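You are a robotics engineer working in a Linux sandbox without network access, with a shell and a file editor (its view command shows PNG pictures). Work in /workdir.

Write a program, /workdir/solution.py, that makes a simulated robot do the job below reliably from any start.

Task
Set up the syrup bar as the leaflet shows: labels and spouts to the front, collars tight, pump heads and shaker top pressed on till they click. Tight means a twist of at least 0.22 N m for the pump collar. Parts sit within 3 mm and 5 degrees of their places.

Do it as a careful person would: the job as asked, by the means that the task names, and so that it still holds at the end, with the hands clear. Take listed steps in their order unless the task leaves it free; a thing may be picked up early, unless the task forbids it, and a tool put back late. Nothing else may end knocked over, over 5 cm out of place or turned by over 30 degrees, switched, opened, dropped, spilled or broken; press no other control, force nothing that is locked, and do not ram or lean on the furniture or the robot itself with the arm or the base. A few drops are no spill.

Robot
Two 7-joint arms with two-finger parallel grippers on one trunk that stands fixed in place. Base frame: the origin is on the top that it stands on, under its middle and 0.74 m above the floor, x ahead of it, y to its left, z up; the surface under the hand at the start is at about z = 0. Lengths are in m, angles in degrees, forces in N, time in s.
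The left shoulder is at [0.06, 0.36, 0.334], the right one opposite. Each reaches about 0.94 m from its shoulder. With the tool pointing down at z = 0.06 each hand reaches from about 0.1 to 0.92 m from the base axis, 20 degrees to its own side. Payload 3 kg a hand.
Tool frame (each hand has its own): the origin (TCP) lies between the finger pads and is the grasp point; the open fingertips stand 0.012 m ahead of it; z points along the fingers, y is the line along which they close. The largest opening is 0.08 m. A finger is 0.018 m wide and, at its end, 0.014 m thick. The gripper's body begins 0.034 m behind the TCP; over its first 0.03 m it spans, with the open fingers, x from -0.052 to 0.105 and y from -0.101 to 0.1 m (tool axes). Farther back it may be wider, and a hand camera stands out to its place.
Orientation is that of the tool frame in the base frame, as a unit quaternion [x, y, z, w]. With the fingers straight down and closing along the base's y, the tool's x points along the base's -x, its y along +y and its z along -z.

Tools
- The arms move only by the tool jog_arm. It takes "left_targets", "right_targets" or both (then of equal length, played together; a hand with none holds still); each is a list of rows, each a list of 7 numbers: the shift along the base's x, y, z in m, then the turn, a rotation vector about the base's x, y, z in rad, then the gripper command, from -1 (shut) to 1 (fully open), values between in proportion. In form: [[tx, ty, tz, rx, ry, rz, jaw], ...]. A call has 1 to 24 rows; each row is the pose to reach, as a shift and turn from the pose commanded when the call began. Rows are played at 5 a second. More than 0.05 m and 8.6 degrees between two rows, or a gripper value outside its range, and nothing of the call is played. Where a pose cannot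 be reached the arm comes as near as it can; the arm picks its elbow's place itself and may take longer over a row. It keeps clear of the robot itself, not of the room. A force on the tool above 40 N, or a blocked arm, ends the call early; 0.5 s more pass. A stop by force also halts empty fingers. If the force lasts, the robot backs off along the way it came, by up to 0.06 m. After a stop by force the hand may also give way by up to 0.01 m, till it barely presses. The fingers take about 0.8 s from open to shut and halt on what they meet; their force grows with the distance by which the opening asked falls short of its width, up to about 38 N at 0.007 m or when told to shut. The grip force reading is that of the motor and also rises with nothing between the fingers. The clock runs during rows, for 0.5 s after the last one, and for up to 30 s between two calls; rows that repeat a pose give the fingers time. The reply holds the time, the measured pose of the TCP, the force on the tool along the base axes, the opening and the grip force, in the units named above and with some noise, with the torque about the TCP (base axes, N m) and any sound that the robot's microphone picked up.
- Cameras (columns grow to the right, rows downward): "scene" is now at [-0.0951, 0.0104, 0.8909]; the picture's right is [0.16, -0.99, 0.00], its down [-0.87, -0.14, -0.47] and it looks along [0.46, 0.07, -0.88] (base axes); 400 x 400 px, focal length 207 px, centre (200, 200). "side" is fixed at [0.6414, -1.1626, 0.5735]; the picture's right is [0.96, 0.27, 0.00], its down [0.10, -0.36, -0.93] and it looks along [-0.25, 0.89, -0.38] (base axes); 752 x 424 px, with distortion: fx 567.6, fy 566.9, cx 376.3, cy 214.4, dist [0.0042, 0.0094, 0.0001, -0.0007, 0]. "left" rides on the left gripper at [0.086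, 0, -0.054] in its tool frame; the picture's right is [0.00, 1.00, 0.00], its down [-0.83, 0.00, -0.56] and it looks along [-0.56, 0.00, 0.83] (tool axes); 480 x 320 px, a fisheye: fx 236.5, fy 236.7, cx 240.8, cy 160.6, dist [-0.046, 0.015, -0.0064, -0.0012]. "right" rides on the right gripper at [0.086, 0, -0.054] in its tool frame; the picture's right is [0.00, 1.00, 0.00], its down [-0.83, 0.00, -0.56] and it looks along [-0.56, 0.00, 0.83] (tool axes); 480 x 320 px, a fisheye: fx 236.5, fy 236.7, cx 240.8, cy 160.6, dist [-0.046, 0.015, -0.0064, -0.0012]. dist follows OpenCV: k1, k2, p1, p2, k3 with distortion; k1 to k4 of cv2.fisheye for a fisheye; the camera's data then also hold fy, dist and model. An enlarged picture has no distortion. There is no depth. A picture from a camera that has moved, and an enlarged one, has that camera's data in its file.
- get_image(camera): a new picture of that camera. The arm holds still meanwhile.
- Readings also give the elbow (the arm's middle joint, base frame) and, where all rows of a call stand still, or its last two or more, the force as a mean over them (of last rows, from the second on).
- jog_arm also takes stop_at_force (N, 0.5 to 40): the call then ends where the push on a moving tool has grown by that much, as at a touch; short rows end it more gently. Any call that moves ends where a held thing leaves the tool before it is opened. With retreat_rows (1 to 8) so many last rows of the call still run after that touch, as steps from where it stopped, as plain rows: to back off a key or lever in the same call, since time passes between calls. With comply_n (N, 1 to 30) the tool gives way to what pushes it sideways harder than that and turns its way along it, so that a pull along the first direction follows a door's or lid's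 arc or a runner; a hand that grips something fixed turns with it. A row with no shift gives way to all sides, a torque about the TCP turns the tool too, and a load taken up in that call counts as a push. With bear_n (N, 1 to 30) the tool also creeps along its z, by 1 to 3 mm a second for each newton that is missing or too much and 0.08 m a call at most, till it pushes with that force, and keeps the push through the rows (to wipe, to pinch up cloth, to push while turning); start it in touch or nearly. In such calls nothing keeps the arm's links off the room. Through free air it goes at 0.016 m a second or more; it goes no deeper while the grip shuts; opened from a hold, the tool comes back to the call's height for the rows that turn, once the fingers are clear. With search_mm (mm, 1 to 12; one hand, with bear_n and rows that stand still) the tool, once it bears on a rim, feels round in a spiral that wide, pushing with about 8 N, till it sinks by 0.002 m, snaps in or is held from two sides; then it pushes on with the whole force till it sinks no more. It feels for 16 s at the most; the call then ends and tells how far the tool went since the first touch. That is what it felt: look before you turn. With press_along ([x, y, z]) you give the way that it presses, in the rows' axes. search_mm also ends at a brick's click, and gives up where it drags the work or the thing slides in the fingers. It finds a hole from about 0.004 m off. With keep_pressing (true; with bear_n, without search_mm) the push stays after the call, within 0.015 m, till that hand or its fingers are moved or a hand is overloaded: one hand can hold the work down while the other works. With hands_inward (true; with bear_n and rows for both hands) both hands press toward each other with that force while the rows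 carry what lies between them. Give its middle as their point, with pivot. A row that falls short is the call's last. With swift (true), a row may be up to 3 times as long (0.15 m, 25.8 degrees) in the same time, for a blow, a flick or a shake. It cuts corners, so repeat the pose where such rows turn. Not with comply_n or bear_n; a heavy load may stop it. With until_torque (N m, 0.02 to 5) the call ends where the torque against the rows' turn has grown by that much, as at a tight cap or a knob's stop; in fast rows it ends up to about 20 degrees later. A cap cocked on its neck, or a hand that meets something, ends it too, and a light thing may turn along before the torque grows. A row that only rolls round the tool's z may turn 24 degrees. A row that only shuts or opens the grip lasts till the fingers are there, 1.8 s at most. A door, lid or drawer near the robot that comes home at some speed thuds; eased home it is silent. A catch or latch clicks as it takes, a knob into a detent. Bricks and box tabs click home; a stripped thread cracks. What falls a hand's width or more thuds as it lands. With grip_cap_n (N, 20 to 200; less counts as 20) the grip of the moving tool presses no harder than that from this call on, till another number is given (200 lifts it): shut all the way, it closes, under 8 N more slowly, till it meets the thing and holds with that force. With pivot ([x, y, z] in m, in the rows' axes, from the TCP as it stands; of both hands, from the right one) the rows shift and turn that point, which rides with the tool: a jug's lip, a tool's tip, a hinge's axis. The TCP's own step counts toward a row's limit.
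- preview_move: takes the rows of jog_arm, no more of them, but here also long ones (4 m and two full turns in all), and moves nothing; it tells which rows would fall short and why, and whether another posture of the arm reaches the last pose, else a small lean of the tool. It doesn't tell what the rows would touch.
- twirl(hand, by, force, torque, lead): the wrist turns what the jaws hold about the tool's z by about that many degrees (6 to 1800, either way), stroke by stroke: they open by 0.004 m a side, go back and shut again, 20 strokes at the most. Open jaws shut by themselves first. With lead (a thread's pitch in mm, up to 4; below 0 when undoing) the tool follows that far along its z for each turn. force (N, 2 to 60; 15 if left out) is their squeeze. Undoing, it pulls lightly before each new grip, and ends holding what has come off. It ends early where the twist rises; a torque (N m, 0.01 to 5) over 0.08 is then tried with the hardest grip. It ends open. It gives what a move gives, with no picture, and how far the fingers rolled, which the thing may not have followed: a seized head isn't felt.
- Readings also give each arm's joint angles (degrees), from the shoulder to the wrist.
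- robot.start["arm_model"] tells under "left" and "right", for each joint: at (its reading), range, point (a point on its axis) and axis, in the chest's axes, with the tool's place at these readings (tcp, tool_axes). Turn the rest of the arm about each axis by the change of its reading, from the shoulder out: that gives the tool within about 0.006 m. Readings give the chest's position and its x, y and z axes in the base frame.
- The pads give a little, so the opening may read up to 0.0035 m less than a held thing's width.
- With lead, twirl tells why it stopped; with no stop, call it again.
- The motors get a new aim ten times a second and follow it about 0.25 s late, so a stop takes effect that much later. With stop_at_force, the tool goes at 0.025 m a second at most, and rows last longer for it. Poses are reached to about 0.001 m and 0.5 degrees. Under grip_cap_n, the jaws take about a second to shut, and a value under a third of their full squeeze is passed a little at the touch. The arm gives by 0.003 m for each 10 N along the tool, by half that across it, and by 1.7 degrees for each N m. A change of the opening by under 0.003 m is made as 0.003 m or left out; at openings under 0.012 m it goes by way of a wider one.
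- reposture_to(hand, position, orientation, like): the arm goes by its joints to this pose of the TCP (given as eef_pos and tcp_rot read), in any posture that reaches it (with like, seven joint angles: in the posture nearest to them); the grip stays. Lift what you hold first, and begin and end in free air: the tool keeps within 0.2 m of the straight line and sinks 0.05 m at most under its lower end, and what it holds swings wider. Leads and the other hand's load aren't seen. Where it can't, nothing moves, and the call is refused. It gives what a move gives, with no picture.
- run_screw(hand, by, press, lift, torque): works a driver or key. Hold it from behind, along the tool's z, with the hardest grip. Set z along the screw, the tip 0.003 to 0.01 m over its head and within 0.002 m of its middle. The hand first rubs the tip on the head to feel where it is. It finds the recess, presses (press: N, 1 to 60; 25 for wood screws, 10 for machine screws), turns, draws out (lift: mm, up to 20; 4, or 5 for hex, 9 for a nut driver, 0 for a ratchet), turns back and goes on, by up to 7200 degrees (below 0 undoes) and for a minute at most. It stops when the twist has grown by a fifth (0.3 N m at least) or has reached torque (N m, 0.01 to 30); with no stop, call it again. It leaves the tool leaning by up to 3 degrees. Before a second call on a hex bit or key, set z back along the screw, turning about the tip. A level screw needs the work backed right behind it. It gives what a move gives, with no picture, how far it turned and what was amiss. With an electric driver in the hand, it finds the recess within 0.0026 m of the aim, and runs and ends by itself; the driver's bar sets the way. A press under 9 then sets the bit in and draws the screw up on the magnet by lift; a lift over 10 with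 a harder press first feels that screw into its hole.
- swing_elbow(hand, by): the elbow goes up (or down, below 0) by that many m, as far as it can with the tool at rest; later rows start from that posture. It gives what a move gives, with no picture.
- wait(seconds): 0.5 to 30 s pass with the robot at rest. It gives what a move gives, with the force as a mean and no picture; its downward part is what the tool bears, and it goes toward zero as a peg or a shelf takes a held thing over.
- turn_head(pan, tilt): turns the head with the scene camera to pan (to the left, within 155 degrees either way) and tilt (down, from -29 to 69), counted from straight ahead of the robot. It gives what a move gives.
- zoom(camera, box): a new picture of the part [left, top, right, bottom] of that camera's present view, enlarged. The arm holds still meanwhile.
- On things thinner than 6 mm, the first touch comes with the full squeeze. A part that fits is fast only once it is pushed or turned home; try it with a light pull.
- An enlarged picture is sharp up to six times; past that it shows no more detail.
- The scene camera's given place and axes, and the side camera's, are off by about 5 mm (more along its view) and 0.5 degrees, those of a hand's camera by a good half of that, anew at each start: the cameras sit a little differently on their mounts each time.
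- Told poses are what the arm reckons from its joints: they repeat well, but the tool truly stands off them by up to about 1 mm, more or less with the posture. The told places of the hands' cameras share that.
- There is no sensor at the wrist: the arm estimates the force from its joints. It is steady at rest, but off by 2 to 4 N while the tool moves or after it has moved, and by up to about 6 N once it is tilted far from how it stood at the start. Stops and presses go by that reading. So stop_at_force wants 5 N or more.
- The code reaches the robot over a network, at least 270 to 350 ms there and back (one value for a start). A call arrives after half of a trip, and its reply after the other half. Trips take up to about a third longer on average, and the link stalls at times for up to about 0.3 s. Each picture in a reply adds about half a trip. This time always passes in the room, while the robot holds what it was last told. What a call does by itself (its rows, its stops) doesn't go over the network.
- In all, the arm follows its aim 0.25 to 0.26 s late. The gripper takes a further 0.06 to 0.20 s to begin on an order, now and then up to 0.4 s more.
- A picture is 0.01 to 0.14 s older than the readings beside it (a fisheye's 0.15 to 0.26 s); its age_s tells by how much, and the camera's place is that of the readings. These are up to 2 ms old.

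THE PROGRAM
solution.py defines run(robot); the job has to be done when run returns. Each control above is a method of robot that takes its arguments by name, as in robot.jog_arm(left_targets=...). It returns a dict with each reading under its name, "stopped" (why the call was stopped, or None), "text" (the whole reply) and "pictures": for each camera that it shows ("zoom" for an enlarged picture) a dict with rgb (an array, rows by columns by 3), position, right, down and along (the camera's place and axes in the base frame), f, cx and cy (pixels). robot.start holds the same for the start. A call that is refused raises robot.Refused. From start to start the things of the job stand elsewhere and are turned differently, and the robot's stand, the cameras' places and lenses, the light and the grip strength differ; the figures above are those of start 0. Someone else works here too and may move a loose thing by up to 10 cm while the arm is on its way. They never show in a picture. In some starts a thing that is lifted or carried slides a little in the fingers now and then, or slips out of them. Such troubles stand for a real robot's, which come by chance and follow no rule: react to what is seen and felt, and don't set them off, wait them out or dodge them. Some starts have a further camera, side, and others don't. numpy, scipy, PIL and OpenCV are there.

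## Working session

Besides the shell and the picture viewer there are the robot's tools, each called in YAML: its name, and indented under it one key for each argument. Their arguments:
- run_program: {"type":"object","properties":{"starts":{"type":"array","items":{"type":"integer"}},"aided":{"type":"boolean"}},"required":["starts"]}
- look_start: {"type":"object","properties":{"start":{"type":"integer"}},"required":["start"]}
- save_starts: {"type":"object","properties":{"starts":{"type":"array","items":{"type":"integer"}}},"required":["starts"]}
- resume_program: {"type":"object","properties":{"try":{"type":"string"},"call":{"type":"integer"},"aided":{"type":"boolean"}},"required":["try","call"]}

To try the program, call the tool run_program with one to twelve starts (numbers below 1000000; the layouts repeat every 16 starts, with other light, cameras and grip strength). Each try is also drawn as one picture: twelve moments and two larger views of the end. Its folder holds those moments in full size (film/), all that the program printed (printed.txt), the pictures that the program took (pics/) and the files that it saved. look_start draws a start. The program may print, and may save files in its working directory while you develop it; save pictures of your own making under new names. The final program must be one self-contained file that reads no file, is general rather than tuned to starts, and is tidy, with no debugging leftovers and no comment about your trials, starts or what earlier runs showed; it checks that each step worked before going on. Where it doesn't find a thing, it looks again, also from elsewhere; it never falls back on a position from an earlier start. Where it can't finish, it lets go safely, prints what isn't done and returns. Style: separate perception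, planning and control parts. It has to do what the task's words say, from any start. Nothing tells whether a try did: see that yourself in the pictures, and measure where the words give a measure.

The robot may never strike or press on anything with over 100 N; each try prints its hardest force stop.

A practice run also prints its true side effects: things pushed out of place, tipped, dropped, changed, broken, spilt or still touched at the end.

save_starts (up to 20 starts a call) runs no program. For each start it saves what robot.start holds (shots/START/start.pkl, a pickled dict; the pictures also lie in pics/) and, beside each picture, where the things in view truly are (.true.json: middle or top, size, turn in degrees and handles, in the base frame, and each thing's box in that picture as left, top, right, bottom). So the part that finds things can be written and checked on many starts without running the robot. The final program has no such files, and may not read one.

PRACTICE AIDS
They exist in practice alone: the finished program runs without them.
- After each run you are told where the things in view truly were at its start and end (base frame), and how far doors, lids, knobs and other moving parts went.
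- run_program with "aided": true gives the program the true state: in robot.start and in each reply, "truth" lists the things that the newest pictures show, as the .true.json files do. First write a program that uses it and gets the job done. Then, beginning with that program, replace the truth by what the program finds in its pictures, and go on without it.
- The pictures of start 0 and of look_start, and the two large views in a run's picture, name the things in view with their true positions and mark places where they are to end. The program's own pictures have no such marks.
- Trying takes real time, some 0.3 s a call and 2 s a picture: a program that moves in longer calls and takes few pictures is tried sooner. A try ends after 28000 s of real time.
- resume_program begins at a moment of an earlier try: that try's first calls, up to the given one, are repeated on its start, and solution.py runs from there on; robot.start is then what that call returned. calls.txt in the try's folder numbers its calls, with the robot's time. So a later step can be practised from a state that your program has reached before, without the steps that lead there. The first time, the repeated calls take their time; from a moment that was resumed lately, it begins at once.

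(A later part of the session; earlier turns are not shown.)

```bash
cd /workdir; cat dev/p3_plan.py
```

```text
# ======================================================================================================
# Planning, part 1: kinematics, clearance, postures and ways
# ======================================================================================================

# Modified Denavit-Hartenberg rows (a, d, cos alpha, sin alpha) of the arm, and the tool on its last link.
LINKS = [(0, 0.333, 1, 0), (0, 0, 0, -1), (0, 0.316, 0, 1), (0.0825, 0, 0, 1), (-0.0825, 0.384, 0, -1),
         (0, 0, 0, 1), (0.088, 0, 0, 1)]
TOOL_ON_WRIST = pose((0, 0, 0.207), turn("z", np.pi))
EASY_POSTURE = np.array([0, 0, 0, -120, 0, 120, 0]) * DEG
STRETCHED, WRIST_RESERVE = -42 * DEG, 8 * DEG
JOINT_WEIGHTS = np.array([1.0, 1.5, 1.0, 1.5, 1.0, 1.0, 0.4])

# Balls (link, x, y, z, radius) that cover the right arm; link 8 is the tool. The first ones stay round the shoulder.
SHOULDER_BALLS = 8
ARM_BALLS = np.array([
    (0, 0, 0, 0.05, 0.085), (0, -0.08, 0, 0.04, 0.08),
    (1, 0, -0.065, 0, 0.064), (1, 0, -0.03, -0.05, 0.062), (1, 0, 0, -0.12, 0.06), (1, 0, 0, -0.19, 0.06),
    (2, 0, 0, 0.065, 0.064), (2, 0, -0.05, 0.03, 0.062), (2, 0, -0.12, 0, 0.06), (2, 0, -0.18, 0, 0.06),
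    (3, 0, 0, -0.09, 0.06), (3, 0.035, 0.02, -0.045, 0.058), (3, 0.0825, 0.055, 0, 0.057),
    (4, 0, 0, 0.055, 0.057), (4, -0.045, 0.04, 0.025, 0.058), (4, -0.0825, 0.09, 0, 0.06),
    (5, 0, 0, -0.23, 0.06), (5, 0, 0.03, -0.18, 0.055), (5, 0, 0.07, -0.13, 0.04), (5, 0, 0.085, -0.07, 0.042),
    (5, 0, 0.075, 0, 0.056),
    (6, 0, 0, -0.005, 0.056), (6, 0.088, 0.035, 0, 0.05), (6, 0.088, -0.015, 0, 0.05),
    (7, 0, 0, 0.07, 0.048), (8, 0, -0.058, -0.122, 0.032), (8, 0, 0.058, -0.122, 0.032)])
HAND_BALLS = np.array(
    [(8, 0, y, z, 0.025) for y in np.linspace(-0.079, 0.079, 7) for z in (-0.057, -0.078)]
    + [(8, -0.036, y, z, 0.017) for y in (-0.02, 0, 0.02) for z in (-0.056, -0.08)]
    + [(8, 0.088, 0, -0.056, 0.021), (8, 0.06, 0, -0.075, 0.014), (8, 0.035, 0, -0.09, 0.016)])
FINGER_BALLS = np.array([(8, 0, 0.007, 0.003, 0.01), (8, 0, 0.01, -0.011, 0.011), (8, 0, 0.013, -0.026, 0.013)])
ARM_MARGIN, HAND_MARGIN, POST_MARGIN, JOINT_MARGIN = 0.008, 0.002, 0.01, 4 * DEG
WIDE_BERTH, NARROW_BERTH = 0.035, 0.015

HEAD_POST = [cylinder(0.058, (0, 0.09)), box((-0.115, 0.075), (-0.03, 0.03), (0.085, 0.12)),
             Solid(pose((-0.095, 0, 0.39), turn("y", -17.5 * DEG)), (0, 0, 0.3), 0.028),
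             Solid(pose((-0.15, 0, 0.8), turn("y", 10 * DEG)), (0, 0, 0.18), 0.07)]


def link_pose(i, angle):
    a, d, ca, sa = LINKS[i]
    c, s = np.cos(angle), np.sin(angle)
    T = np.zeros(np.shape(angle) + (4, 4))
    T[..., 0, 0], T[..., 0, 1], T[..., 0, 3] = c, -s, a
    T[..., 1, 0], T[..., 1, 1], T[..., 1, 2], T[..., 1, 3] = s * ca, c * ca, -sa, -d * sa
    T[..., 2, 0], T[..., 2, 1], T[..., 2, 2], T[..., 2, 3] = s * sa, c * sa, ca, d * ca
    T[..., 3, 3] = 1
    return T


class Arm:
    """Kinematics of one arm; the left one is the mirror image of the right. Postures are rows of seven angles in the
    convention of LINKS."""

    def __init__(self, hand, model):
        side = -1 if hand == "left" else 1
        self.hand = hand
        self.sign = np.array([side, 1, side, -1, side, -1, side])
        self.mirror = np.array([(1, side, 1)] + [(1, side, 1), (1, 1, side)] * 3 + [(1, side, 1), (1, 1, 1)])
        self.zero = np.array([0, 0, 0, 0, 0, np.pi, 0])
        self.base = pose((*model["point"][0][:2], 0.001))
        self.low, self.high = np.sort(self.from_readings(np.array(model["range"]).T), axis=0)
        self.high[5] -= WRIST_RESERVE

    def from_readings(self, readings):
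        return np.radians(readings) * self.sign + self.zero

    def to_readings(self, q):
        return np.degrees((q - self.zero) * self.sign)

    def frames(self, q):
        chain = [np.broadcast_to(self.base, q.shape[:-1] + (4, 4))]
        for i in range(7):
            chain.append(chain[-1] @ link_pose(i, q[..., i]))
        return np.stack(chain + [chain[-1] @ TOOL_ON_WRIST], -3)

    def tool(self, q):
        return self.frames(q)[..., 8, :, :]

    @staticmethod
    def jacobian(frames):
        axes = frames[..., 1:8, :3, 2]
        levers = frames[..., 8:, :3, 3] - frames[..., 1:8, :3, 3]
        return np.swapaxes(np.concatenate([np.cross(axes, levers), axes], -1), -1, -2)

    def joint_room(self, q):
        return np.minimum(q - self.low, self.high - q).min(-1)

    def postures(self, T, spacing=14 * DEG):
        """Postures that put the tool at T, in closed form for a sweep of the last joint."""
        q7 = np.linspace(self.low[6], self.high[6], 329)
        wrist = inverse(self.base) @ T @ inverse(TOOL_ON_WRIST) @ np.linalg.inv(link_pose(6, q7))
        shoulder = np.einsum("nji,nj->ni", wrist[:, :3, :3], [0, 0, LINKS[0][1]] - wrist[:, :3, 3])
        offset, upper, fore = LINKS[3][0], LINKS[2][1], LINKS[4][1]
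        a, b = np.hypot(offset, upper), np.hypot(offset, fore)
        bend = (a * a + b * b - (shoulder ** 2).sum(1)) / (2 * a * b)
        q4 = np.arccos(np.clip(bend, -1, 1)) - np.pi - np.arctan(offset / upper) - np.arctan(offset / fore)
        seen = np.linalg.inv(link_pose(3, q4) @ link_pose(4, 0 * q4)) @ [0, 0, -upper, 1]
        slant = seen[:, 2] / np.hypot(shoulder[:, 0], shoulder[:, 1])
        found = []
        for branch in (1, -1):
            q6 = np.arctan2(shoulder[:, 0], shoulder[:, 1]) + branch * np.arccos(np.clip(slant, -1, 1))
            w = np.einsum("nij,nj->ni", link_pose(5, q6)[:, :3, :3], shoulder)
            q5 = np.arctan2(seen[:, 1], seen[:, 0]) - np.arctan2(w[:, 1], w[:, 0])
            R = wrist[:, :3, :3] @ np.swapaxes((link_pose(3, q4) @ link_pose(4, q5) @ link_pose(5, q6))[:, :3, :3], 1, 2)
            for k in (1, -1):
                q = np.stack([np.arctan2(k * R[:, 1, 2], k * R[:, 0, 2]), k * np.arccos(np.clip(R[:, 2, 2], -1, 1)),
                              np.arctan2(k * R[:, 2, 1], -k * R[:, 2, 0]), q4, q5, q6, q7], 1)
                found.append(q[(np.abs(bend) < 1) & (np.abs(slant) < 1)])
        q = (np.concatenate(found) - self.low) % (2 * np.pi) + self.low
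        q = q[self.joint_room(q) > JOINT_MARGIN]
        travelled = np.cumsum(np.linalg.norm(np.diff(q, axis=0, prepend=q[:1]), axis=1))
        return q[np.unique(travelled // spacing, return_index=True)[1]]

    def step_to(self, q, T):
        """One least-motion step of postures q toward the tool pose T, and how far off they were."""
        frames = self.frames(q)
        tool = frames[..., 8, :, :]
        error = np.concatenate([T[..., :3, 3] - tool[..., :3, 3],
                                np.cross(tool[..., :3, :3], T[..., :3, :3], axis=-2).sum(-1) / 2], -1)
        J = self.jacobian(frames)
        Jt = np.swapaxes(J, -1, -2)
        step = (Jt @ np.linalg.solve(J @ Jt + 1e-5 * np.eye(6), error[..., None]))[..., 0]
        return q + step, np.linalg.norm(error * [1, 1, 1, 0.2, 0.2, 0.2], axis=-1)

    def follow(self, q, poses):
        """The postures (steps, n, 7) that straight moves through `poses` lead to, and which ones keep up."""
        trail, keeps_up = [q], np.ones(len(q), bool)
        for A, B in zip(poses, poses[1:]):
            shift, spin = B[:3, 3] - A[:3, 3], rotation_between(A, B)
            count = int(max(np.linalg.norm(shift) / 0.03, np.linalg.norm(spin) / (10 * DEG))) + 1
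            for t in np.arange(1, count + 1) / count:
                T = pose(A[:3, 3] + t * shift, Rotation.from_rotvec(t * spin).as_matrix() @ A[:3, :3])
                q, error = self.step_to(self.step_to(q, T)[0], T)
                keeps_up &= (error < 0.005) & (np.abs(q - trail[-1]).max(-1) < 25 * DEG)
                trail.append(q)
        return np.array(trail), keeps_up

    def balls(self, q, table):
        links = table[:, 0].astype(int)
        frames = self.frames(q)[..., links, :3, :]
        return (frames[..., :3] @ (table[:, 1:4] * self.mirror[links])[..., None])[..., 0] + frames[..., 3]


class Space:
    """What one arm, with its opening and load, has to keep clear of, and how far the load may lean on its way."""

    def __init__(self, arm, solids, other_arm, other_q, opening=0.08, load=(), max_lean=np.pi):
        fingers = FINGER_BALLS + [0, 0, opening / 2, 0, 0]
        self.arm, self.solids, self.max_lean = arm, list(solids), max_lean
        self.table = np.vstack([ARM_BALLS, HAND_BALLS, fingers, fingers * [1, 1, -1, 1, 1], np.reshape(load, (-1, 5))])
        self.radii = self.table[:, 4]
        self.margins = np.zeros(len(self.table))
        self.margins[:len(ARM_BALLS) + len(HAND_BALLS)] = HAND_MARGIN
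        self.margins[:len(ARM_BALLS)] = ARM_MARGIN
        self.moving = np.arange(len(self.table)) >= SHOULDER_BALLS
        self.feet = np.array([apply(base, ARM_BALLS[0, 1:4]) for base in (arm.base, other_arm.base)])
        other = np.vstack([ARM_BALLS, HAND_BALLS[::3], [(8, 0, y, -0.012, 0.03) for y in (-0.04, 0.04)]])
        self.other_centres, self.other_radii = other_arm.balls(other_q, other), self._guarded(other, 0.026)

    @staticmethod
    def _guarded(table, margin=0.02):
        """The radii within which the robot does not let its moving parts come near these balls."""
        return table[:, 4] + np.where((table[:, 0] <= 1) & (np.abs(table[:, 2]) < 0.01), 0.023, margin)

    def clearances(self, q):
        """The least room, beyond the margins, of the arm's links and of the hand with its load."""
        centres = self.arm.balls(q, self.table).astype(np.float32)
        links = self.table[:, 0]
        room = distances(self.solids, centres).min(-1) - self.margins
        robot = np.minimum(distances(HEAD_POST, centres).min(-1) - POST_MARGIN, self._gaps(centres, self.other_centres, self.other_radii))
        for near, far in ((links <= 1, links >= 5), (links == 2, links >= 5), (links == 3, links >= 8)):
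            gaps = self._gaps(centres[..., far, :], centres[..., near, :], self._guarded(self.table[near]))
            robot[..., far] = np.minimum(robot[..., far], gaps)
        room = np.minimum(room, robot) - self.radii
        return room[..., self.moving & (links < 7)].min(-1), room[..., links >= 7].min(-1)

    @staticmethod
    def _gaps(points, centres, radii):
        squares = ((points ** 2).sum(-1)[..., None] + (centres ** 2).sum(-1)[..., None, :]
                   - 2 * points @ np.swapaxes(centres, -1, -2))
        return (np.sqrt(np.maximum(squares, 0)) - radii).min(-1)

    def rate(self, q, poses):
        """A cost for each start posture of going straight through `poses`; infinite where it can't."""
        trail, keeps_up = self.arm.follow(q, poses)
        joints = self.arm.joint_room(trail).min(0)
        cost = np.full(len(q), np.inf)
        ok = np.flatnonzero(keeps_up & (joints > JOINT_MARGIN) & (trail[..., 3].max(0) < STRETCHED))
        if len(ok):
            trail = trail[:, ok]
            links, hand = (room.min(0) for room in self.clearances(trail))
            agility = np.linalg.svd(self.arm.jacobian(self.arm.frames(trail[[0, -1]])), compute_uv=False)[..., -1].min(0)
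            feet = (self._gaps(self.arm.balls(trail, HAND_BALLS), self.feet, ARM_BALLS[0, 4]) - HAND_BALLS[:, 4]).min((0, 2))
            value = (250 * np.clip(0.036 - feet, 0, 1)
                     + 3 * np.clip(1 - links / 0.06, 0, 1) ** 2 + 2 * np.clip(1 - hand / 0.02, 0, 1) ** 2
                     + 3 * np.clip(1 - joints[ok] / (25 * DEG), 0, 1) ** 2 + 3 * np.clip(1 - agility / 0.1, 0, 1) ** 2
                     + 0.25 * (((trail[0] - EASY_POSTURE) * [0.6, 0.7, 1, 0.3, 1.2, 0.5, 0.5]) ** 2).sum(-1))
            cost[ok] = np.where((links > 0) & (hand > 0) & (agility > 0.025), value, np.inf)
        return cost

    def allows(self, q, poses):
        return bool(np.isfinite(self.rate(q[None], poses)[0]))

    def best_postures(self, poses, near=None):
        """(cost, start posture) for going straight through `poses`, the best first."""
        q = self.arm.postures(poses[0])
        if len(q):
            q = q[np.minimum(*self.clearances(q)) > 0]
        if not len(q):
            return []
        cost = self.rate(q, poses)
        if near is not None:
            cost = cost + 0.15 * np.abs(q - near).max(-1)
        return [(cost[i], q[i]) for i in np.argsort(cost) if np.isfinite(cost[i])]

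    def leg_is_free(self, start, goal, margin):
        """Whether a straight move of the joints is clear and keeps the tool near its line and its lean."""
        t = np.linspace(0, 1, int(np.abs(goal - start).max() / (2.5 * DEG)) + 3)[:, None]
        q = start + t * (goal - start)
        tools = self.arm.tool(q)
        points = tools[:, :3, 3]
        line = unit(points[-1] - points[0])
        along = np.clip((points - points[0]) @ line, 0, np.linalg.norm(points[-1] - points[0]))
        gravity = tools[:, 2, :3]
        if (np.linalg.norm(points - points[0] - along[:, None] * line, axis=1).max() > 0.15
                or points[:, 2].min() < min(points[0, 2], points[-1, 2]) - 0.035
                or (gravity @ gravity[0]).min() < np.cos(self.max_lean)):
            return False
        ramp = np.minimum(t, 1 - t)[:, 0] * np.abs(goal - start).max() / (20 * DEG)
        for room, wanted, gain in zip(self.clearances(q), (0.015, margin), (0.008, margin)):
            at_ends = np.where(t[:, 0] < 0.5, room[0], room[-1])
            if (room < np.minimum(wanted, at_ends - 0.002 + gain * ramp)).any():
                return False
        return True

    def _above(self, q):
        """The posture q, and those that a free move straight up from it leads to."""
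        found = [q]
        for rise in (0.06, 0.13, 0.2):
            T = self.arm.tool(q)
            trail, keeps_up = self.arm.follow(q[None], [T, raised(T, rise)])
            if keeps_up[0] and self.arm.joint_room(trail[-1, 0]) > JOINT_MARGIN and self.leg_is_free(q, trail[-1, 0], 0.0):
                found.append(trail[-1, 0])
        return found

    def _milestones(self, start, goal, count, spread):
        """Postures in free air about the line from start to goal, with the wrist bent so that a load stays upright."""
        chance = np.random.default_rng(count)
        t = np.clip(chance.uniform(-0.1, 1.1, (count, 1)), 0, 1)
        q = start + t * (goal - start) + chance.normal(0, spread, (count, 7)) * chance.uniform(0.2, 1, (count, 1)) / JOINT_WEIGHTS ** 0.5
        up = unit(np.hstack([1 - t, t]) @ self.arm.tool(np.array([start, goal]))[:, 2, :3])
        for _ in range(5):
            frames = self.arm.frames(q)
            error = np.cross((frames[:, 8, :3, :3] @ up[..., None])[..., 0], UP)
            q[:, 4:6] += np.clip((np.linalg.pinv(np.swapaxes(frames[:, 5:7, :2, 2], 1, 2)) @ error[:, :2, None])[..., 0], -0.5, 0.5)
        q = q[(np.linalg.norm(error, axis=1) < 0.02) & (self.arm.joint_room(q) > JOINT_MARGIN)]
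        links, hand = self.clearances(q)
        return q[(links > 0.02) & (hand > NARROW_BERTH + 0.005)]

    def _route(self, nodes):
        """The shortest free chain of near postures from the first node to the second, or None."""
        lengths, others = cKDTree(nodes * JOINT_WEIGHTS).query(nodes * JOINT_WEIGHTS, min(16, len(nodes)))
        crowding = 1 + 2 * np.clip(1 - np.minimum(*self.clearances(nodes)) / 0.06, 0, 1)
        graph = csr_matrix(((lengths * crowding[:, None] + 1e-6).ravel(), others.ravel(), np.arange(len(nodes) + 1) * others.shape[1]))
        graph, checked = graph.maximum(graph.T), set()
        for _ in range(120):
            costs, after = dijkstra(graph, indices=1, return_predecessors=True)
            if costs[0] > 1e5:
                return None
            chain = [0]
            while chain[-1] != 1:
                chain.append(after[chain[-1]])
            legs = set(zip(chain, chain[1:])) - checked
            blocked = [(i, j) for i, j in legs if not self.leg_is_free(nodes[i], nodes[j], NARROW_BERTH)]
            if not blocked:
                return nodes[chain]
            checked |= legs
            for i, j in blocked:
                graph[i, j] = graph[j, i] = 1e6
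        return None

    def _straightened(self, chain):
        way, here = [], 0
        while here < len(chain) - 1:
            here = next((k for k in range(len(chain) - 1, here + 1, -1) if self.leg_is_free(chain[here], chain[k], WIDE_BERTH)), here + 1)
            way.append(chain[here])
        return way

    def way(self, start, goal):
        """Postures to pass through from start to goal by straight moves of the joints, or None."""
        if self.leg_is_free(start, goal, WIDE_BERTH):
            return [goal]
        starts, goals = self._above(start), self._above(goal)
        for i, j in sorted(np.ndindex(len(starts), len(goals)), key=sum)[1:]:
            if self.leg_is_free(starts[i], goals[j], WIDE_BERTH):
                return [starts[i]] * (i > 0) + [goals[j]] + [goal] * (j > 0)
        for count, spread in ((600, 0.4), (3000, 0.7)):
            milestones = self._milestones(starts[-1], goals[-1], count, spread)
            chain = self._route(np.vstack([start, goal, *starts[1:], *goals[1:], milestones]))
            if chain is not None:
                return self._straightened(chain)
        return None


def arm_shadow(arm, q, last_link=8):
    """Solids that stand for the arm, up to a link, where it hides things from a camera."""
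    table = np.vstack([ARM_BALLS, HAND_BALLS[::2]])
    table = table[table[:, 0] <= last_link]
    return [cylinder(radius, span(centre[2], 0.6 * radius), *centre[:2]) for centre, radius in zip(arm.balls(q, table), table[:, 4])]
```

```bash
cd /workdir; R=1 Q=1 W=260 dev/lg 039_start189 450 530 | head -90
```

```text
#450 jog r d=[-1.1 -1.1 -0.5] j=-1.00 n=1 p [0.4087 0.0086 0.2406] F [-0.1 -0.3 0.2] w 0.027 34.5 
#451 jog {F8} r d=[0. 0. -31.] j=-1.00 n=2 p [0.4084 0.0082 0.2092] F [0.8 -2.1 0.7] w 0.027 34.0 
#452 jog {F7} r d=[0. 0. -21.] j=-1.00 n=11 p [0.4086 0.0085 0.2022] F [0.9 0.3 1.4] w 0.027 34.0 stopped in row 7: FORCE
#453 jog {F22} r d=[0. 0. -23.] j=-1.00 n=12 p [0.4088 0.0086 0.1957] F [-0.4 -1.1 0.7] w 0.027 33.8 heard: snap | stopped in row 11: FORCE
#454 jog r d=[0. 0. 0.] j=0.15 n=1 p [0.4078 0.0087 0.1956] F [0.8 -0.3 -0.8] w 0.046 0.1 
 #455 measure pump head 0.67 204 moved [1.2 0.9 0.2] -0.7 
#456 jog r d=[-15.6 -10.3 67.4] j=0.15 n=4 p [0.3923 -0.0024 0.2622] F [0.7 -1.1 -1.0] w 0.046 0.1 
#457 rep r p [0.3859 -0.034 0.3444] F [-0.2 -0.3 -1.4] w 0.046 0.0 q [36.5 -15.5 8.0 133.6 2.5 61.9 -17.1] dq 0 
 #458 measure pump head 0.7 216 moved [-0.8 -0.2 -0.1] -0.2 
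 done head of the cake batter flask [(cake batter [0.409 0.008 0.084] -88.0 0) (pump [0.408 0.008 0.113] -59.0 0) (pump collar [0.409 0.008 0.147] -171.0 0)]
== head of the chocolate flask
CHECKPOINT 458 cpu 207 real 1220
#459 rep r p [0.5902 -0.4622 0.2392] F [-1.1 1.5 -0.1] w 0.046 0.2 q [-25.9 1.9 15.5 134.1 -6.7 34.7 25.4] dq 17 
#460 rep r p [0.1365 -0.7651 0.0944] F [1.2 -1.3 -0.4] w 0.046 0.1 q [-126.4 12.7 33.3 153.7 -74.3 3.2 58.6] dq 5 
#461 rep r p [0.3404 -0.3929 0.0837] F [0.7 -1.7 0.1] w 0.046 0.0 q [-77.4 11.5 45.1 160.9 -126.6 -6.2 65.0] dq 5 
#462 jog r d=[0. 0. 0.] j=0.15 n=1 p [0.3403 -0.3925 0.0837] F [0.9 -1.3 0.2] w 0.046 0.0 
 #463 measure pump head 0.72 216 moved [-0.3 0.9 -0. ] 0.4 ERR [0.8 -0.6 -0.5] yaw -0.0 tilt 0.0/0
#464 jog r d=[4.3 3.3 -19.3] j=0.15 n=2 p [0.3449 -0.389 0.0644] F [-0.3 -0.2 0.7] w 0.046 0.0 
#465 jog {F10} r d=[11.3 6.3 -48.3] j=0.15 n=3 p [0.3559 -0.3829 0.016] F [0.8 -1.8 -0.8] w 0.046 0.1 
 #466 measure pump head 0.68 208 moved [1. 0.3 0.2] -0.7 ERR [1.6 -0.2 -0.3] yaw -0.8 tilt 0.0/0
#467 jog r d=[0.6 0. -0. ] j=0.15 n=1 p [0.3569 -0.3828 0.0161] F [0.5 -1.3 -0.7] w 0.046 0.0 
#468 jog r d=[0. 0. 0.] j=-1.00 n=1 p [0.3568 -0.3828 0.0161] F [0.5 -1.4 -0.7] w 0.027 33.5 
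#469 jog r d=[0. 0. 40.] j=-1.00 n=3 p [0.3561 -0.3827 0.0563] F [-0.6 0.2 -2.6] w 0.027 33.7 
#470 rep r p [0.2991 -0.4709 0.1066] F [2.0 -0.2 -0.6] w 0.027 33.7 q [-73.2 5.6 23.0 159.3 -135.0 -18.1 56.8] dq 5 
#471 reposture_to {} REFUSED it found no way there; nothing moved right [0.26 -0.711 0.094] [-115.6 13.3 40.1 157.6 -57.4 -0.2 21.7]
#471 reposture_to {} REFUSED it found no way there; nothing moved right [0.26 -0.711 0.094] [-115.6 13.3 40.1 157.6 -57.4 -0.2 21.7]
#471 reposture_to {} REFUSED it found no way there; nothing moved right [0.26 -0.711 0.094] [-115.6 13.3 40.1 157.6 -57.4 -0.2 21.7]
#471 jog r d=[29.3 -52. -1. ] r18.2 j=-1.00 n=3 p [0.3284 -0.523 0.1046] F [0.4 0.5 0.1] w 0.027 33.9 
#472 jog r d=[3.8 -66.9 -1.3] r18.0 j=-1.00 n=4 p [0.3318 -0.5903 0.1046] F [1.1 0.4 -0.9] w 0.027 34.4 
#473 jog r d=[-24.2 -67.2 -3.5] r17.9 j=-1.00 n=4 p [0.3081 -0.657 0.1009] F [0.2 -0.4 0.2] w 0.027 33.7 
#474 jog r d=[-47.3 -54.6 -6.4] r17.8 j=-1.00 n=4 p [0.2604 -0.7116 0.0946] F [1.3 0.3 0.7] w 0.027 33.9 
#475 reposture_to {} REFUSED it found no way there; nothing moved right [0.451 -0.537 0.267] [-18.2 -19.1 -3.6 152.0 -20.6 39.9 68.3]
#475 reposture_to {} REFUSED it found no way there; nothing moved right [0.451 -0.537 0.267] [-18.2 -19.1 -3.6 152.0 -20.6 39.9 68.3]
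#475 reposture_to {} REFUSED it found no way there; nothing moved right [0.451 -0.537 0.267] [-18.2 -19.1 -3.6 152.0 -20.6 39.9 68.3]
#475 reposture_to {} REFUSED it found no way there; nothing moved right [0.431 -0.704 0.207] [-31.0 0.1 -17.4 145.8 -70.6 9.7 80.6]
#475 reposture_to {} REFUSED it found no way there; nothing moved right [0.431 -0.704 0.207] [-31.0 0.1 -17.4 145.8 -70.6 9.7 80.6]
#475 reposture_to {} REFUSED it found no way there; nothing moved right [0.431 -0.704 0.207] [-31.0 0.1 -17.4 145.8 -70.6 9.7 80.6]
#475 reposture_to {} REFUSED it found no way there; nothing moved right [0.507 -0.562 0.264] [-21.7 -6.9 0.5 139.3 -20.0 43.3 80.3]
#475 reposture_to {} REFUSED it found no way there; nothing moved right [0.507 -0.562 0.264] [-21.7 -6.9 0.5 139.3 -20.0 43.3 80.3]
#475 reposture_to {} REFUSED it found no way there; nothing moved right [0.507 -0.562 0.264] [-21.7 -6.9 0.5 139.3 -20.0 43.3 80.3]
#475 reposture_to {} REFUSED it found no way there; nothing moved right [0.449 -0.735 0.197] [-32.8 6.1 -15.4 139.4 -70.3 11.4 86.6]
#475 reposture_to {} REFUSED it found no way there; nothing moved right [0.449 -0.735 0.197] [-32.8 6.1 -15.4 139.4 -70.3 11.4 86.6]
#475 reposture_to {} REFUSED it found no way there; nothing moved right [0.449 -0.735 0.197] [-32.8 6.1 -15.4 139.4 -70.3 11.4 86.6]
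!! head of the chocolate flask: there is no way to get there
#475 reposture_to {} REFUSED it found no way there; nothing moved right [0.451 -0.537 0.267] [-18.2 -19.1 -3.6 152.0 -20.6 39.9 68.3]
#475 reposture_to {} REFUSED it found no way there; nothing moved right [0.451 -0.537 0.267] [-18.2 -19.1 -3.6 152.0 -20.6 39.9 68.3]
#475 reposture_to {} REFUSED it found no way there; nothing moved right [0.451 -0.537 0.267] [-18.2 -19.1 -3.6 152.0 -20.6 39.9 68.3]
#475 reposture_to {} REFUSED it found no way there; nothing moved right [0.431 -0.704 0.207] [-31.0 0.1 -17.4 145.8 -70.6 9.7 80.6]
#475 reposture_to {} REFUSED it found no way there; nothing moved right [0.431 -0.704 0.207] [-31.0 0.1 -17.4 145.8 -70.6 9.7 80.6]
#475 reposture_to {} REFUSED it found no way there; nothing moved right [0.431 -0.704 0.207] [-31.0 0.1 -17.4 145.8 -70.6 9.7 80.6]
#475 reposture_to {} REFUSED it found no way there; nothing moved right [0.507 -0.562 0.264] [-21.7 -6.9 0.5 139.3 -20.0 43.3 80.3]
#475 reposture_to {} REFUSED it found no way there; nothing moved right [0.507 -0.562 0.264] [-21.7 -6.9 0.5 139.3 -20.0 43.3 80.3]
#475 reposture_to {} REFUSED it found no way there; nothing moved right [0.507 -0.562 0.264] [-21.7 -6.9 0.5 139.3 -20.0 43.3 80.3]
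#475 reposture_to {} REFUSED it found no way there; nothing moved right [0.449 -0.735 0.197] [-32.8 6.1 -15.4 139.4 -70.3 11.4 86.6]
#475 reposture_to {} REFUSED it found no way there; nothing moved right [0.449 -0.735 0.197] [-32.8 6.1 -15.4 139.4 -70.3 11.4 86.6]
#475 reposture_to {} REFUSED it found no way there; nothing moved right [0.449 -0.735 0.197] [-32.8 6.1 -15.4 139.4 -70.3 11.4 86.6]
!! head of the chocolate flask: there is no way to get there
#475 reposture_to {} REFUSED it found no way there; nothing moved right [0.606 -0.606 0.285] [2.3 8.1 -24.9 119.1 -12.0 45.1 61.1]
#475 reposture_to {} REFUSED it found no way there; nothing moved right [0.606 -0.606 0.285] [2.3 8.1 -24.9 119.1 -12.0 45.1 61.1]
#475 reposture_to {} REFUSED it found no way there; nothing moved right [0.606 -0.606 0.285] [2.3 8.1 -24.9 119.1 -12.0 45.1 61.1]
#475 reposture_to {} REFUSED it found no way there; nothing moved right [0.48 -0.791 0.211] [-20.7 13.7 -28.1 129.4 -66.3 12.3 77.0]
#475 reposture_to {} REFUSED it found no way there; nothing moved right [0.48 -0.791 0.211] [-20.7 13.7 -28.1 129.4 -66.3 12.3 77.0]
#475 reposture_to {} REFUSED it found no way there; nothing moved right [0.48 -0.791 0.211] [-20.7 13.7 -28.1 129.4 -66.3 12.3 77.0]
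#475 reposture_to {} REFUSED it found no way there; nothing moved right [0.518 -0.71 0.205] [-6.7 13.2 -29.1 126.3 -11.3 35.0 68.7]
#475 reposture_to {} REFUSED it found no way there; nothing moved right [0.518 -0.71 0.205] [-6.7 13.2 -29.1 126.3 -11.3 35.0 68.7]
#475 reposture_to {} REFUSED it found no way there; nothing moved right [0.518 -0.71 0.205] [-6.7 13.2 -29.1 126.3 -11.3 35.0 68.7]
#475 reposture_to {} REFUSED it found no way there; nothing moved right [0.421 -0.807 0.169] [-25.2 16.2 -30.2 133.0 -65.9 7.3 80.8]
#475 reposture_to {} REFUSED it found no way there; nothing moved right [0.421 -0.807 0.169] [-25.2 16.2 -30.2 133.0 -65.9 7.3 80.8]
#475 reposture_to {} REFUSED it found no way there; nothing moved right [0.421 -0.807 0.169] [-25.2 16.2 -30.2 133.0 -65.9 7.3 80.8]
#475 reposture_to {} REFUSED it found no way there; nothing moved right [0.601 -0.617 0.286] [5.6 8.3 -29.4 119.3 -10.9 44.8 59.5]
#475 reposture_to {} REFUSED it found no way there; nothing moved right [0.601 -0.617 0.286] [5.6 8.3 -29.4 119.3 -10.9 44.8 59.5]
#475 reposture_to {} REFUSED it found no way there; nothing moved right [0.601 -0.617 0.286] [5.6 8.3 -29.4 119.3 -10.9 44.8 59.5]
#475 reposture_to {} REFUSED it found no way there; nothing moved right [0.475 -0.796 0.212] [-19.1 13.7 -30.3 129.4 -65.8 12.2 76.2]
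#475 reposture_to {} REFUSED it found no way there; nothing moved right [0.475 -0.796 0.212] [-19.1 13.7 -30.3 129.4 -65.8 12.2 76.2]
#475 reposture_to {} REFUSED it found no way there; nothing moved right [0.475 -0.796 0.212] [-19.1 13.7 -30.3 129.4 -65.8 12.2 76.2]
#475 reposture_to {} REFUSED it found no way there; nothing moved right [0.381 -0.679 0.205] [-19.4 -6.2 -22.9 147.2 -28.1 37.2 94.7]
#475 reposture_to {} REFUSED it found no way there; nothing moved right [0.381 -0.679 0.205] [-19.4 -6.2 -22.9 147.2 -28.1 37.2 94.7]
#475 reposture_to {} REFUSED it found no way there; nothing moved right [0.381 -0.679 0.205] [-19.4 -6.2 -22.9 147.2 -28.1 37.2 94.7]
#475 reposture_to {} REFUSED it found no way there; nothing moved right [0.364 -0.768 0.171] [-31.6 6.5 -27.1 143.4 -74.3 8.4 93.8]
#475 reposture_to {} REFUSED it found no way there; nothing moved right [0.364 -0.768 0.171] [-31.6 6.5 -27.1 143.4 -74.3 8.4 93.8]
#475 reposture_to {} REFUSED it found no way there; nothing moved right [0.364 -0.768 0.171] [-31.6 6.5 -27.1 143.4 -74.3 8.4 93.8]
#475 reposture_to {} REFUSED it found no way there; nothing moved right [0.594 -0.624 0.281] [9.3 7.1 -34.9 122.9 -6.6 39.0 38.6]
#475 reposture_to {} REFUSED it found no way there; nothing moved right [0.594 -0.624 0.281] [9.3 7.1 -34.9 122.9 -6.6 39.0 38.6]
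#475 reposture_to {} REFUSED it found no way there; nothing moved right [0.594 -0.624 0.281] [9.3 7.1 -34.9 122.9 -6.6 39.0 38.6]
#475 reposture_to {} REFUSED it found no way there; nothing moved right [0.47 -0.791 0.211] [-17.2 13.2 -33.1 131.3 -63.6 9.2 65.8]
#475 reposture_to {} REFUSED it found no way there; nothing moved right [0.47 -0.791 0.211] [-17.2 13.2 -33.1 131.3 -63.6 9.2 65.8]
#475 reposture_to {} REFUSED it found no way there; nothing moved right [0.47 -0.791 0.211] [-17.2 13.2 -33.1 131.3 -63.6 9.2 65.8]
#475 reposture_to {} REFUSED it found no way there; nothing moved right [0.455 -0.671 0.183] [-10.9 3.1 -27.0 143.9 -20.0 22.7 55.4]
#475 reposture_to {} REFUSED it found no way there; nothing moved right [0.455 -0.671 0.183] [-10.9 3.1 -27.0 143.9 -20.0 22.7 55.4]
#475 reposture_to {} REFUSED it found no way there; nothing moved right [0.455 -0.671 0.183] [-10.9 3.1 -27.0 143.9 -20.0 22.7 55.4]
```

```bash
cd /workdir; cat dev/p3b_grasp.py
```

```text
# ======================================================================================================
# Planning, part 2: the room, the places of the parts, and which hand takes what and how
# ======================================================================================================

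STANDOFF, MOST_TILT, ELBOW_ROOM = 0.07, 67 * DEG, 0.16
SPINS = np.arange(0, 360, 30) * DEG
TILTS = tuple(np.radians([0, -15, 15, -30, 27, -45]))
PARKS = {hand: [np.array([swing, -10, 0, -50, 0, 60, 0]) * DEG for swing in swings]
         for hand, swings in (("left", (-25, -30, 15, 0)), ("right", (0, 35, -15)))}


@dataclass(eq=False)
class Thing:
    """`signs` tells for the faces of a flask seen so far how much each looks like its label; `carrier` is the thing
    that this one sits in or on. One that `fell` may lie any way up."""
    shape: Shape
    pose: np.ndarray
    signs: dict = field(default_factory=dict)
    carrier: "Thing" = None
    put_by: bool = False
    placed: bool = False
    fell: bool = False

    @property
    def bottom(self):
        """The lowest thing of the pile that this one is in."""
        return self.carrier.bottom if self.carrier else self


class Room:
    """The table's area between the walls, the things on it, those that are not where they were, and the height up
    to which unknown things may stand."""

    def __init__(self):
        self.area, self.things, self.lost, self.unknown_height = WHOLE_AREA.copy(), [], [], 0.0

    def bulk(self, without=()):
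        return [solid for thing in self.things if thing not in without for solid in moved(thing.shape.bulk, thing.pose)]

    def blockers(self, without=()):
        return [solid for thing in self.things if thing not in without for solid in moved(thing.shape.opaque, thing.pose)]

    def solids(self, without=()):
        far, left = self.area[:, 1]
        return [box((-1, 2), (-2, 2), (-1, self.unknown_height)), box((far, 2), (-2, 2), (-1, 3)),
                box((-1, 2), (left, 2), (-1, 3))] + self.bulk(without)

    def all(self, shape):
        return [thing for thing in self.things if thing.shape.kind is shape]

    def has_room_for(self, shape, T):
        return ((apply(T, shape.points)[:, :2] < self.area[:, 1] - 0.005).all()
                and distances(self.bulk(), T[:3, 3] + 0.01 * UP).min() > min(shape.radius, 0.014))

    def pile(self, thing):
        """The thing with all that it carries."""
        return [thing] + [part for rider in self.things + self.lost if rider.carrier is thing for part in self.pile(rider)]

    def move(self, thing, T):
        change = T @ inverse(thing.pose)
        for part in self.pile(thing):
            part.pose = change @ part.pose

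    def lose(self, thing):
        pile = self.pile(thing)
        self.lost += [part for part in pile if part in self.things]
        self.things = [part for part in self.things if part not in pile]

    def add(self, shape, T):
        """Enters a thing that has been found; a lost one comes back with what it carried."""
        thing = next((thing for thing in self.lost if thing.shape.kind is shape.kind), None)
        if thing is None:
            thing = Thing(shape, T)
            self.things += [thing] + [Thing(PUMP, T @ upright(x, 0, RACKED_Z), carrier=thing) for x in RACK_HOLES if shape is RACK]
            return thing
        if shape is RACK and T[:3, 0] @ thing.pose[:3, 0] < 0:
            T = T @ upright(0, 0, 0, np.pi)
        self.move(thing, T)
        thing.shape = shape
        self.things += self.pile(thing)
        self.lost = [part for part in self.lost if part not in self.things]
        return thing


@dataclass(eq=False)
class Site:
    """The place of a part: `seat` in the frame of the part at the site `base`. It meets that part `entry` above its
    seat, a light push brings it down to `rest`, and both are measured with it held at each of the heights `looks`.
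    A part is `fast` once it has clicked or is tight."""
    name: str
    shape: Shape
    base: "Site" = None
    seat: tuple = (0, 0, 0)
    entry: float = 0.0
    looks: tuple = ()
    rest: float = 0.0
    thing: Thing = None
    fast: bool = False
    done: bool = False

    @property
    def stand(self):
        return self.base.stand if self.base else self.thing

    @property
    def pose(self):
        return upright(*apply(self.base.thing.pose, self.seat), yaw_of(self.stand.pose))

    def take(self, thing):
        self.thing, thing.carrier, thing.placed = thing, self.base.thing, True

    def vacate(self):
        self.thing.carrier, self.thing.placed, self.thing.fell = None, False, True
        self.thing, self.fast, self.done = None, False, False

    def twist(self, thing):
        """By how much the part has to be turned to face the front."""
        return wrap(yaw_of(self.pose) - yaw_of(thing.pose))

    @property
    def caught(self):
        """The height below which the part can't be standing on the rim, even if it has slid in the fingers."""
        return max(self.rest + 0.002, self.entry - 0.008)

    @property
    def targets(self):
        """The poses that are right for the part."""
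        return turned_poses([self.pose]) if HOLDS[self.shape].round else [self.pose]


def leaflet_steps(stand):
    """The sites in the order of the leaflet."""
    base = Site("stand", STAND, thing=stand)
    trough = Site("drip trough", TROUGH, base, (TROUGH_X, TROUGH_Y, FLOOR_Z), 0.006, (0.035, 0.01))
    flasks = [Site(shape.name, shape, base, (x, POCKET_Y, FLOOR_Z), 0.028, (0.058, 0.033)) for shape, x in zip(FLASKS, POCKET_X)]
    pumps = [Site(f"pump of the {flask.name}", PUMP, flask, (0, 0, 0.019), 0.028, (0.145, 0.048)) for flask in flasks]
    collars = [Site(f"collar of the {pump.base.name}", COLLAR, pump, (0, 0, COLLAR_Z), 0.028, (0.088,), 0.0145) for pump in pumps]
    heads = [Site(f"head of the {pump.base.name}", HEAD, pump, (0, 0, 0.145), 0.011, (0.045,), 0.0075) for pump in pumps]
    shaker = Site("sprinkle shaker", SHAKER, base, (RING_X, POCKET_Y, FLOOR_Z), 0.02, (0.05,))
    return [trough, *flasks, *pumps, *collars, *heads, shaker, Site("shaker top", TOP, shaker, (0, 0, 0.0575), 0.01, (0.05,), 0.004)]


@dataclass(eq=False)
class Hold:
    """How a shape is gripped. The fingertips reach down to `floor` in its frame, at the place `at`, where it is `width`
    wide; leaning fingers may stay `short` of that place. The hand may have any of the `headings` and `tilts` on it, and
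    it is the same after any of the turns `spins`. Jaws that come turned by one of the `skews` turn the thing into line
    as they close. It is clear of its old place after rising by `lift`, and may lean by `max_lean` on its way."""
    floor: float
    width: float
    opening: float
    headings: tuple = (0.0,)
    spins: tuple = tuple(SPINS)
    tilts: tuple = TILTS
    skews: tuple = (0.0,)
    at: tuple = (0.0, 0.0)
    short: float = 0.0
    lift: float = 0.04
    max_lean: float = 50 * DEG

    @property
    def round(self):
        return len(self.spins) > 2

    def fits(self, width):
        """Whether jaws that are shut down to this width hold the thing."""
        return max(self.width / 2, self.width - 0.005) < width < self.width + 0.004

    def grips(self, tilt):
        """Poses of the tool in the thing's frame."""
        height = self.floor + 0.012 * np.cos(tilt) + 0.009 * abs(np.sin(tilt))
        return [upright(*self.at, height, heading) @ tool_pose((-self.short * np.sign(tilt), 0, 0), 0, tilt) for heading in self.headings]


HOLDS = {
    TROUGH: Hold(0.008, 0.0015, 0.018, (0.0, np.pi), (0.0, np.pi), at=(0.0, -0.0192), lift=0.06),
    PUMP: Hold(0.1195, 0.012, 0.03, lift=0.14),
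    COLLAR: Hold(0.003, 0.0368, 0.054, tilts=(0.0,)),
    HEAD: Hold(0.002, 0.028, 0.046, tuple(np.radians([90, -90, 70, 110, -70, -110, 55, 125, -55, -125])), (0.0,)),
    SHAKER: Hold(0.032, 0.044, 0.062, max_lean=12 * DEG),
    TOP: Hold(0.002, 0.0464, 0.064),
    **{flask: Hold(0.116, 0.028, 0.05, tuple(SPINS), (0.0,), lift=0.06, max_lean=10 * DEG) for flask in FLASKS}}

# Holds for things that stand close to the robot's body or to other things. All but the trough's serve only to put them by.
MAKESHIFTS = {
    TROUGH: [replace(HOLDS[TROUGH], at=(x, -0.0192)) for x in (-0.05, 0.05)],
    COLLAR: [replace(HOLDS[COLLAR], tilts=TILTS[1:]), replace(HOLDS[COLLAR], floor=0.0015, tilts=TILTS[4:], short=0.01)],
    HEAD: [Hold(0.004, 0.069, 0.08, (0.0, np.pi), (0.0,), at=(0.0, -0.0205)),
           Hold(0.006, 0.008, 0.03, HOLDS[HEAD].headings[:2], (0.0,), TILTS + (-50 * DEG,), (0.0, 15 * DEG, -15 * DEG), (0.0, -0.049))],
    TOP: [replace(HOLDS[TOP], tilts=TILTS[4:], short=0.008)]}


def lying_hold(shape, x, floor, width=None, lift=0.04):
    """A hold across a fallen part, with the hand leaning so far that it can turn the part up close to the table."""
    low, high = shape.points[:, 1].min(), shape.points[:, 1].max()
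    width = width or high - low
    return Hold(floor, width, min(width + 0.018, 0.08), (0.0, np.pi), (0.0,) if shape.symmetry else tuple(SPINS),
                tuple(np.radians([0, 15, 25, 30, -15, -30, -45, -60])), at=(x, (low + high) / 2), lift=lift, max_lean=np.pi)


LYING_HOLDS = {PUMP: (-0.039, 0.002, 0.012, 0.14), SHAKER: (-0.012, 0.008), COLLAR: (-0.004, 0.004), TOP: (-0.003, 0.004),
               HEAD: (-0.0035, 0.0015), **{flask: (-0.03, 0.018) for flask in FLASKS}}
HOLDS.update({shape: lying_hold(shape, *LYING_HOLDS[kind]) for kind, shapes in FALLEN.items() for shape in shapes})
MAKESHIFTS.update({shape: [Hold(0.003, np.ptp(shape.points[:, 0]), 0.046, HOLDS[HEAD].headings[:2], (0.0,))]
                   for shape in FALLEN[HEAD] + FALLEN[COLLAR][:1] + FALLEN[TOP][:1]})
MAKESHIFTS[LYING_PUMP] = [replace(HOLDS[LYING_PUMP], at=(x, 0.0), width=width, opening=0.036 + 1.5 * width,
                                  skews=tuple(np.radians([0, 25, -25, 50, -50]))) for x, width in ((0.0, 0.018), (0.055, 0.006))]
MAKESHIFTS[LYING_PUMP].append(Hold(0.0228, 0.0015, 0.016, HOLDS[HEAD].headings[:2], (0.0,), at=(-0.0157, 0.0), lift=0.14, max_lean=np.pi))


@dataclass
class Load:
    """A thing in a hand, with its pose `held` in the tool's frame and the pose `source` that it was taken from. After
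    so many `tries` at a site it is put by. Once `jolted`, it may have swung between the pads."""
    thing: Thing
    hold: Hold
    held: np.ndarray
    source: np.ndarray = None
    tries: int = 2
    jolted: bool = False

    @property
    def grip(self):
        return inverse(self.held)

    def balls(self):
        """Balls on the tool that cover the thing."""
        rows = []
        for solid in moved(self.thing.shape.bulk, self.held):
            half = np.add(solid.half, (solid.radius, solid.radius, 0))
            axis = half.argmax()
            radius = max(0.008, solid.radius if solid.radius and axis == 2 else np.linalg.norm(np.delete(half, axis)))
            end = max(0.0, half[axis] - 0.6 * radius)
            rows += [(8, *apply(solid.frame, along * np.eye(3)[axis]), radius) for along in np.linspace(-end, end, int(1.5 * end / radius) + 2)]
        return np.array(rows)


def turned_poses(poses):
    return [T @ upright(0, 0, 0, spin) for T in poses for spin in SPINS]


def view_pose(point, heading, tilt, distance):
    """The tool pose from which the hand camera looks straight at the point."""
    tool = tool_pose((0, 0, 0), heading, tilt)
    return shifted(tool, point - apply(tool @ CAMERA_ON_TOOL, distance * UP))


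@dataclass
class Reach:
    """A hand goes along `path` from `posture`, while the other arm rests at `park`, within `space`."""
    cost: float
    hand: str
    path: list
    posture: np.ndarray
    park: np.ndarray
    space: Space


def cheapest_first(reaches):
    return sorted(reaches, key=lambda reach: reach.cost)


class Planner:
    """Chooses hands, grips and postures. `body` tells how the arms stand now; reaches like the `failed` ones are shunned."""

    def __init__(self, body, room):
        self.body, self.room, self.failed = body, room, []

    def space(self, hand, other_posture, without=(), **load):
        arms = self.body.arms
        return Space(arms[hand], self.room.solids(without), arms[OTHER[hand]], other_posture, **load)

    def parks(self, hand):
        """The postures high above the table in which an arm can rest clear of the walls."""
        space = self.space(hand, PARKS[OTHER[hand]][0])
        return [q for q in PARKS[hand] if min(space.clearances(q)) > 0.005] or PARKS[hand][:1]

    def reaches(self, hand, paths, opening=0.08, without=(), near=None):
        """The ways of going along any of the paths, the best first."""
        near = self.body.posture(hand) if near is None else near
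        crowded = any(apart(path[0], self.body.arms[OTHER[hand]].base) < 0.35 for path in paths[:1])
        found = []
        for rank, park in enumerate(self.parks(OTHER[hand])[:3] if crowded else PARKS[OTHER[hand]][:1]):
            space = self.space(hand, park, without, opening=opening)
            for path in paths:
                handicap = 0.5 * (rank > 0) + 3 * sum(old.hand == hand and np.abs(old.path[0] - path[0]).max() < 0.1 for old in self.failed)
                found += [Reach(cost + handicap, hand, path, q, park, space) for cost, q in space.best_postures(path, near)[:2]]
            if any(reach.cost < 2.2 for reach in found):
                break
        return cheapest_first(found)

    def change_cost(self, hand):
        """What it costs to use this hand if the other one has to be parked first."""
        return 0.8 * (not any(self.body.is_at(OTHER[hand], park) for park in PARKS[OTHER[hand]]))

    def views(self, point, headings, distance, hands=HANDS, without=(), tilts=TILTS[:5]):
        """Reaches from which a hand camera has a free view of the point, the best first."""
        found, blockers = [], self.room.blockers(without)
        for tilt in tilts:
            if any(reach.cost < 1.5 + 3 * abs(tilt) for reach in found):
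                continue
            tools = [view_pose(point, heading, tilt, distance) for heading in headings]
            paths = [[T] for T in tools if not hidden(point[None], (T @ CAMERA_ON_TOOL)[:3, 3], blockers)[0]]
            for hand in hands if paths else ():
                for reach in self.reaches(hand, paths):
                    shadow = arm_shadow(self.body.arms[hand], reach.posture, 5) + arm_shadow(self.body.arms[OTHER[hand]], reach.park)
                    if not hidden(point[None], (reach.path[0] @ CAMERA_ON_TOOL)[:3, 3], shadow)[0]:
                        found.append(replace(reach, cost=reach.cost + 3 * abs(tilt) + self.change_cost(hand)))
        return cheapest_first(found)

    def pickings(self, hand, load):
        grasps = [load.thing.pose @ upright(0, 0, 0, spin) @ load.grip for spin in load.hold.spins]
        grasps = [pose(T[:3, 3], turn("z", skew) @ T[:3, :3]) for T in grasps for skew in load.hold.skews]
        return self.reaches(hand, [[backed(T, STANDOFF), T, raised(T, load.hold.lift)] for T in grasps], load.hold.opening)

    def placings(self, hand, load, targets, height, near=None):
        grasps = [T for T in (target @ load.grip for target in targets) if T[2, 2] < -np.cos(MOST_TILT)]
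        without = [load.thing] + (self.room.all(PUMP) if load.thing.shape is COLLAR else [])
        return self.reaches(hand, [[raised(T, height), T, backed(T, STANDOFF)] for T in grasps], load.hold.opening, without, near)

    def carrying(self, hand, other_posture, load):
        return self.space(hand, other_posture, [load.thing], opening=load.hold.width, load=load.balls(), max_lean=load.hold.max_lean)

    def connects(self, load, picking, placing):
        lifted = self.body.arms[picking.hand].follow(picking.posture[None], picking.path)[0][-1, 0]
        return self.carrying(picking.hand, placing.park, load).way(lifted, placing.posture) is not None

    def choices(self, thing, holds):
        """(handicap, hand, load) for each way of holding the thing, the most natural first."""
        found = []
        for hold in holds:
            for tilt in hold.tilts:
                for rank, grip in enumerate(hold.grips(tilt)):
                    awkwardness = (4 * (abs(tilt) + max(hold.skews)) + 0.2 * (rank // 2) * (thing.shape is HEAD)
                                   + 1.5 * (hold.at != holds[0].at or hold.short > 0))
                    found += [(awkwardness + self.change_cost(hand), hand, Load(thing, hold, inverse(grip))) for hand in HANDS]
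        return sorted(found, key=lambda choice: choice[0])

    def transfer(self, thing, holds, targets, height, limit=np.inf):
        """The best (load, pickings) that cost less than `limit` for taking the thing to one of the target poses, or None."""
        best = None
        for handicap, hand, load in self.choices(thing, holds):
            picks = self.pickings(hand, load) if handicap + 1 < limit else []
            if picks and handicap + picks[0].cost < limit:
                for place in self.placings(hand, load, targets, height, picks[0].posture)[:3]:
                    cost = handicap + picks[0].cost + place.cost
                    if cost < limit and self.connects(load, picks[0], place):
                        best, limit = (load, picks), cost
        return best

    def within_reach(self, thing, holds):
        return any(self.pickings(hand, load) for _, hand, load in self.choices(thing, holds))

    def free_spots(self, thing, shape, shunned):
        """Upright poses where the thing can stand in this shape, the roomiest first: for a pump in its rack, else on the
        bare table between the arms and well away from the solids `shunned`."""
        if shape is PUMP:
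            holes = [rack.pose @ upright(x, 0, RACKED_Z) for rack in self.room.all(RACK) for x in RACK_HOLES]
            return [T for T in holes if all(apart(T, pump.pose) > 0.02 for pump in self.room.all(PUMP) if pump is not thing)]
        points = lattice(np.arange(0.18, 0.56, 0.02), self.room.area[1, 1] - np.arange(0.16, 1.15, 0.02), [0.01])
        bases = [cylinder(0.2, (0, 0.3), *arm.base[:2, 3]) for arm in self.body.arms.values()]
        room = distances(self.room.bulk([thing]) + bases, points).min(1) - shape.radius
        merit = np.minimum(room, 0.07) - 0.06 * np.linalg.norm(points[:, :2] - (0.3, 0), axis=1)
        spots = []
        for k in np.argsort(-merit):
            if room[k] > 0.02 and all(np.linalg.norm(points[k, :2] - spot[:2, 3]) > 0.07 for spot in spots):
                spots.append(upright(*points[k, :2]))
        return [spot for spot in spots if not shunned or distances(shunned, spot[:3, 3]).min() > ELBOW_ROOM]

    def rests(self, thing, shunned=()):
        """For each of the best free spots, the poses in which the thing can be put by there. A fallen part is turned up
        for choice, or else laid elsewhere with its foot away from the robot."""
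        fallen = isinstance(thing.shape, Fallen)
        for spot in self.free_spots(thing, thing.shape.righted, shunned)[:5] if fallen else ():
            yield [T @ thing.shape.risen for T in turned_poses([spot])]
        for spot in [spot for spot in self.free_spots(thing, thing.shape, shunned) if not fallen or apart(spot, thing.pose) > 0.04][:3]:
            yield [T for T in turned_poses([spot]) if not fallen or T[:3, 0] @ unit(spot[:3, 3]) > 0.6]
```

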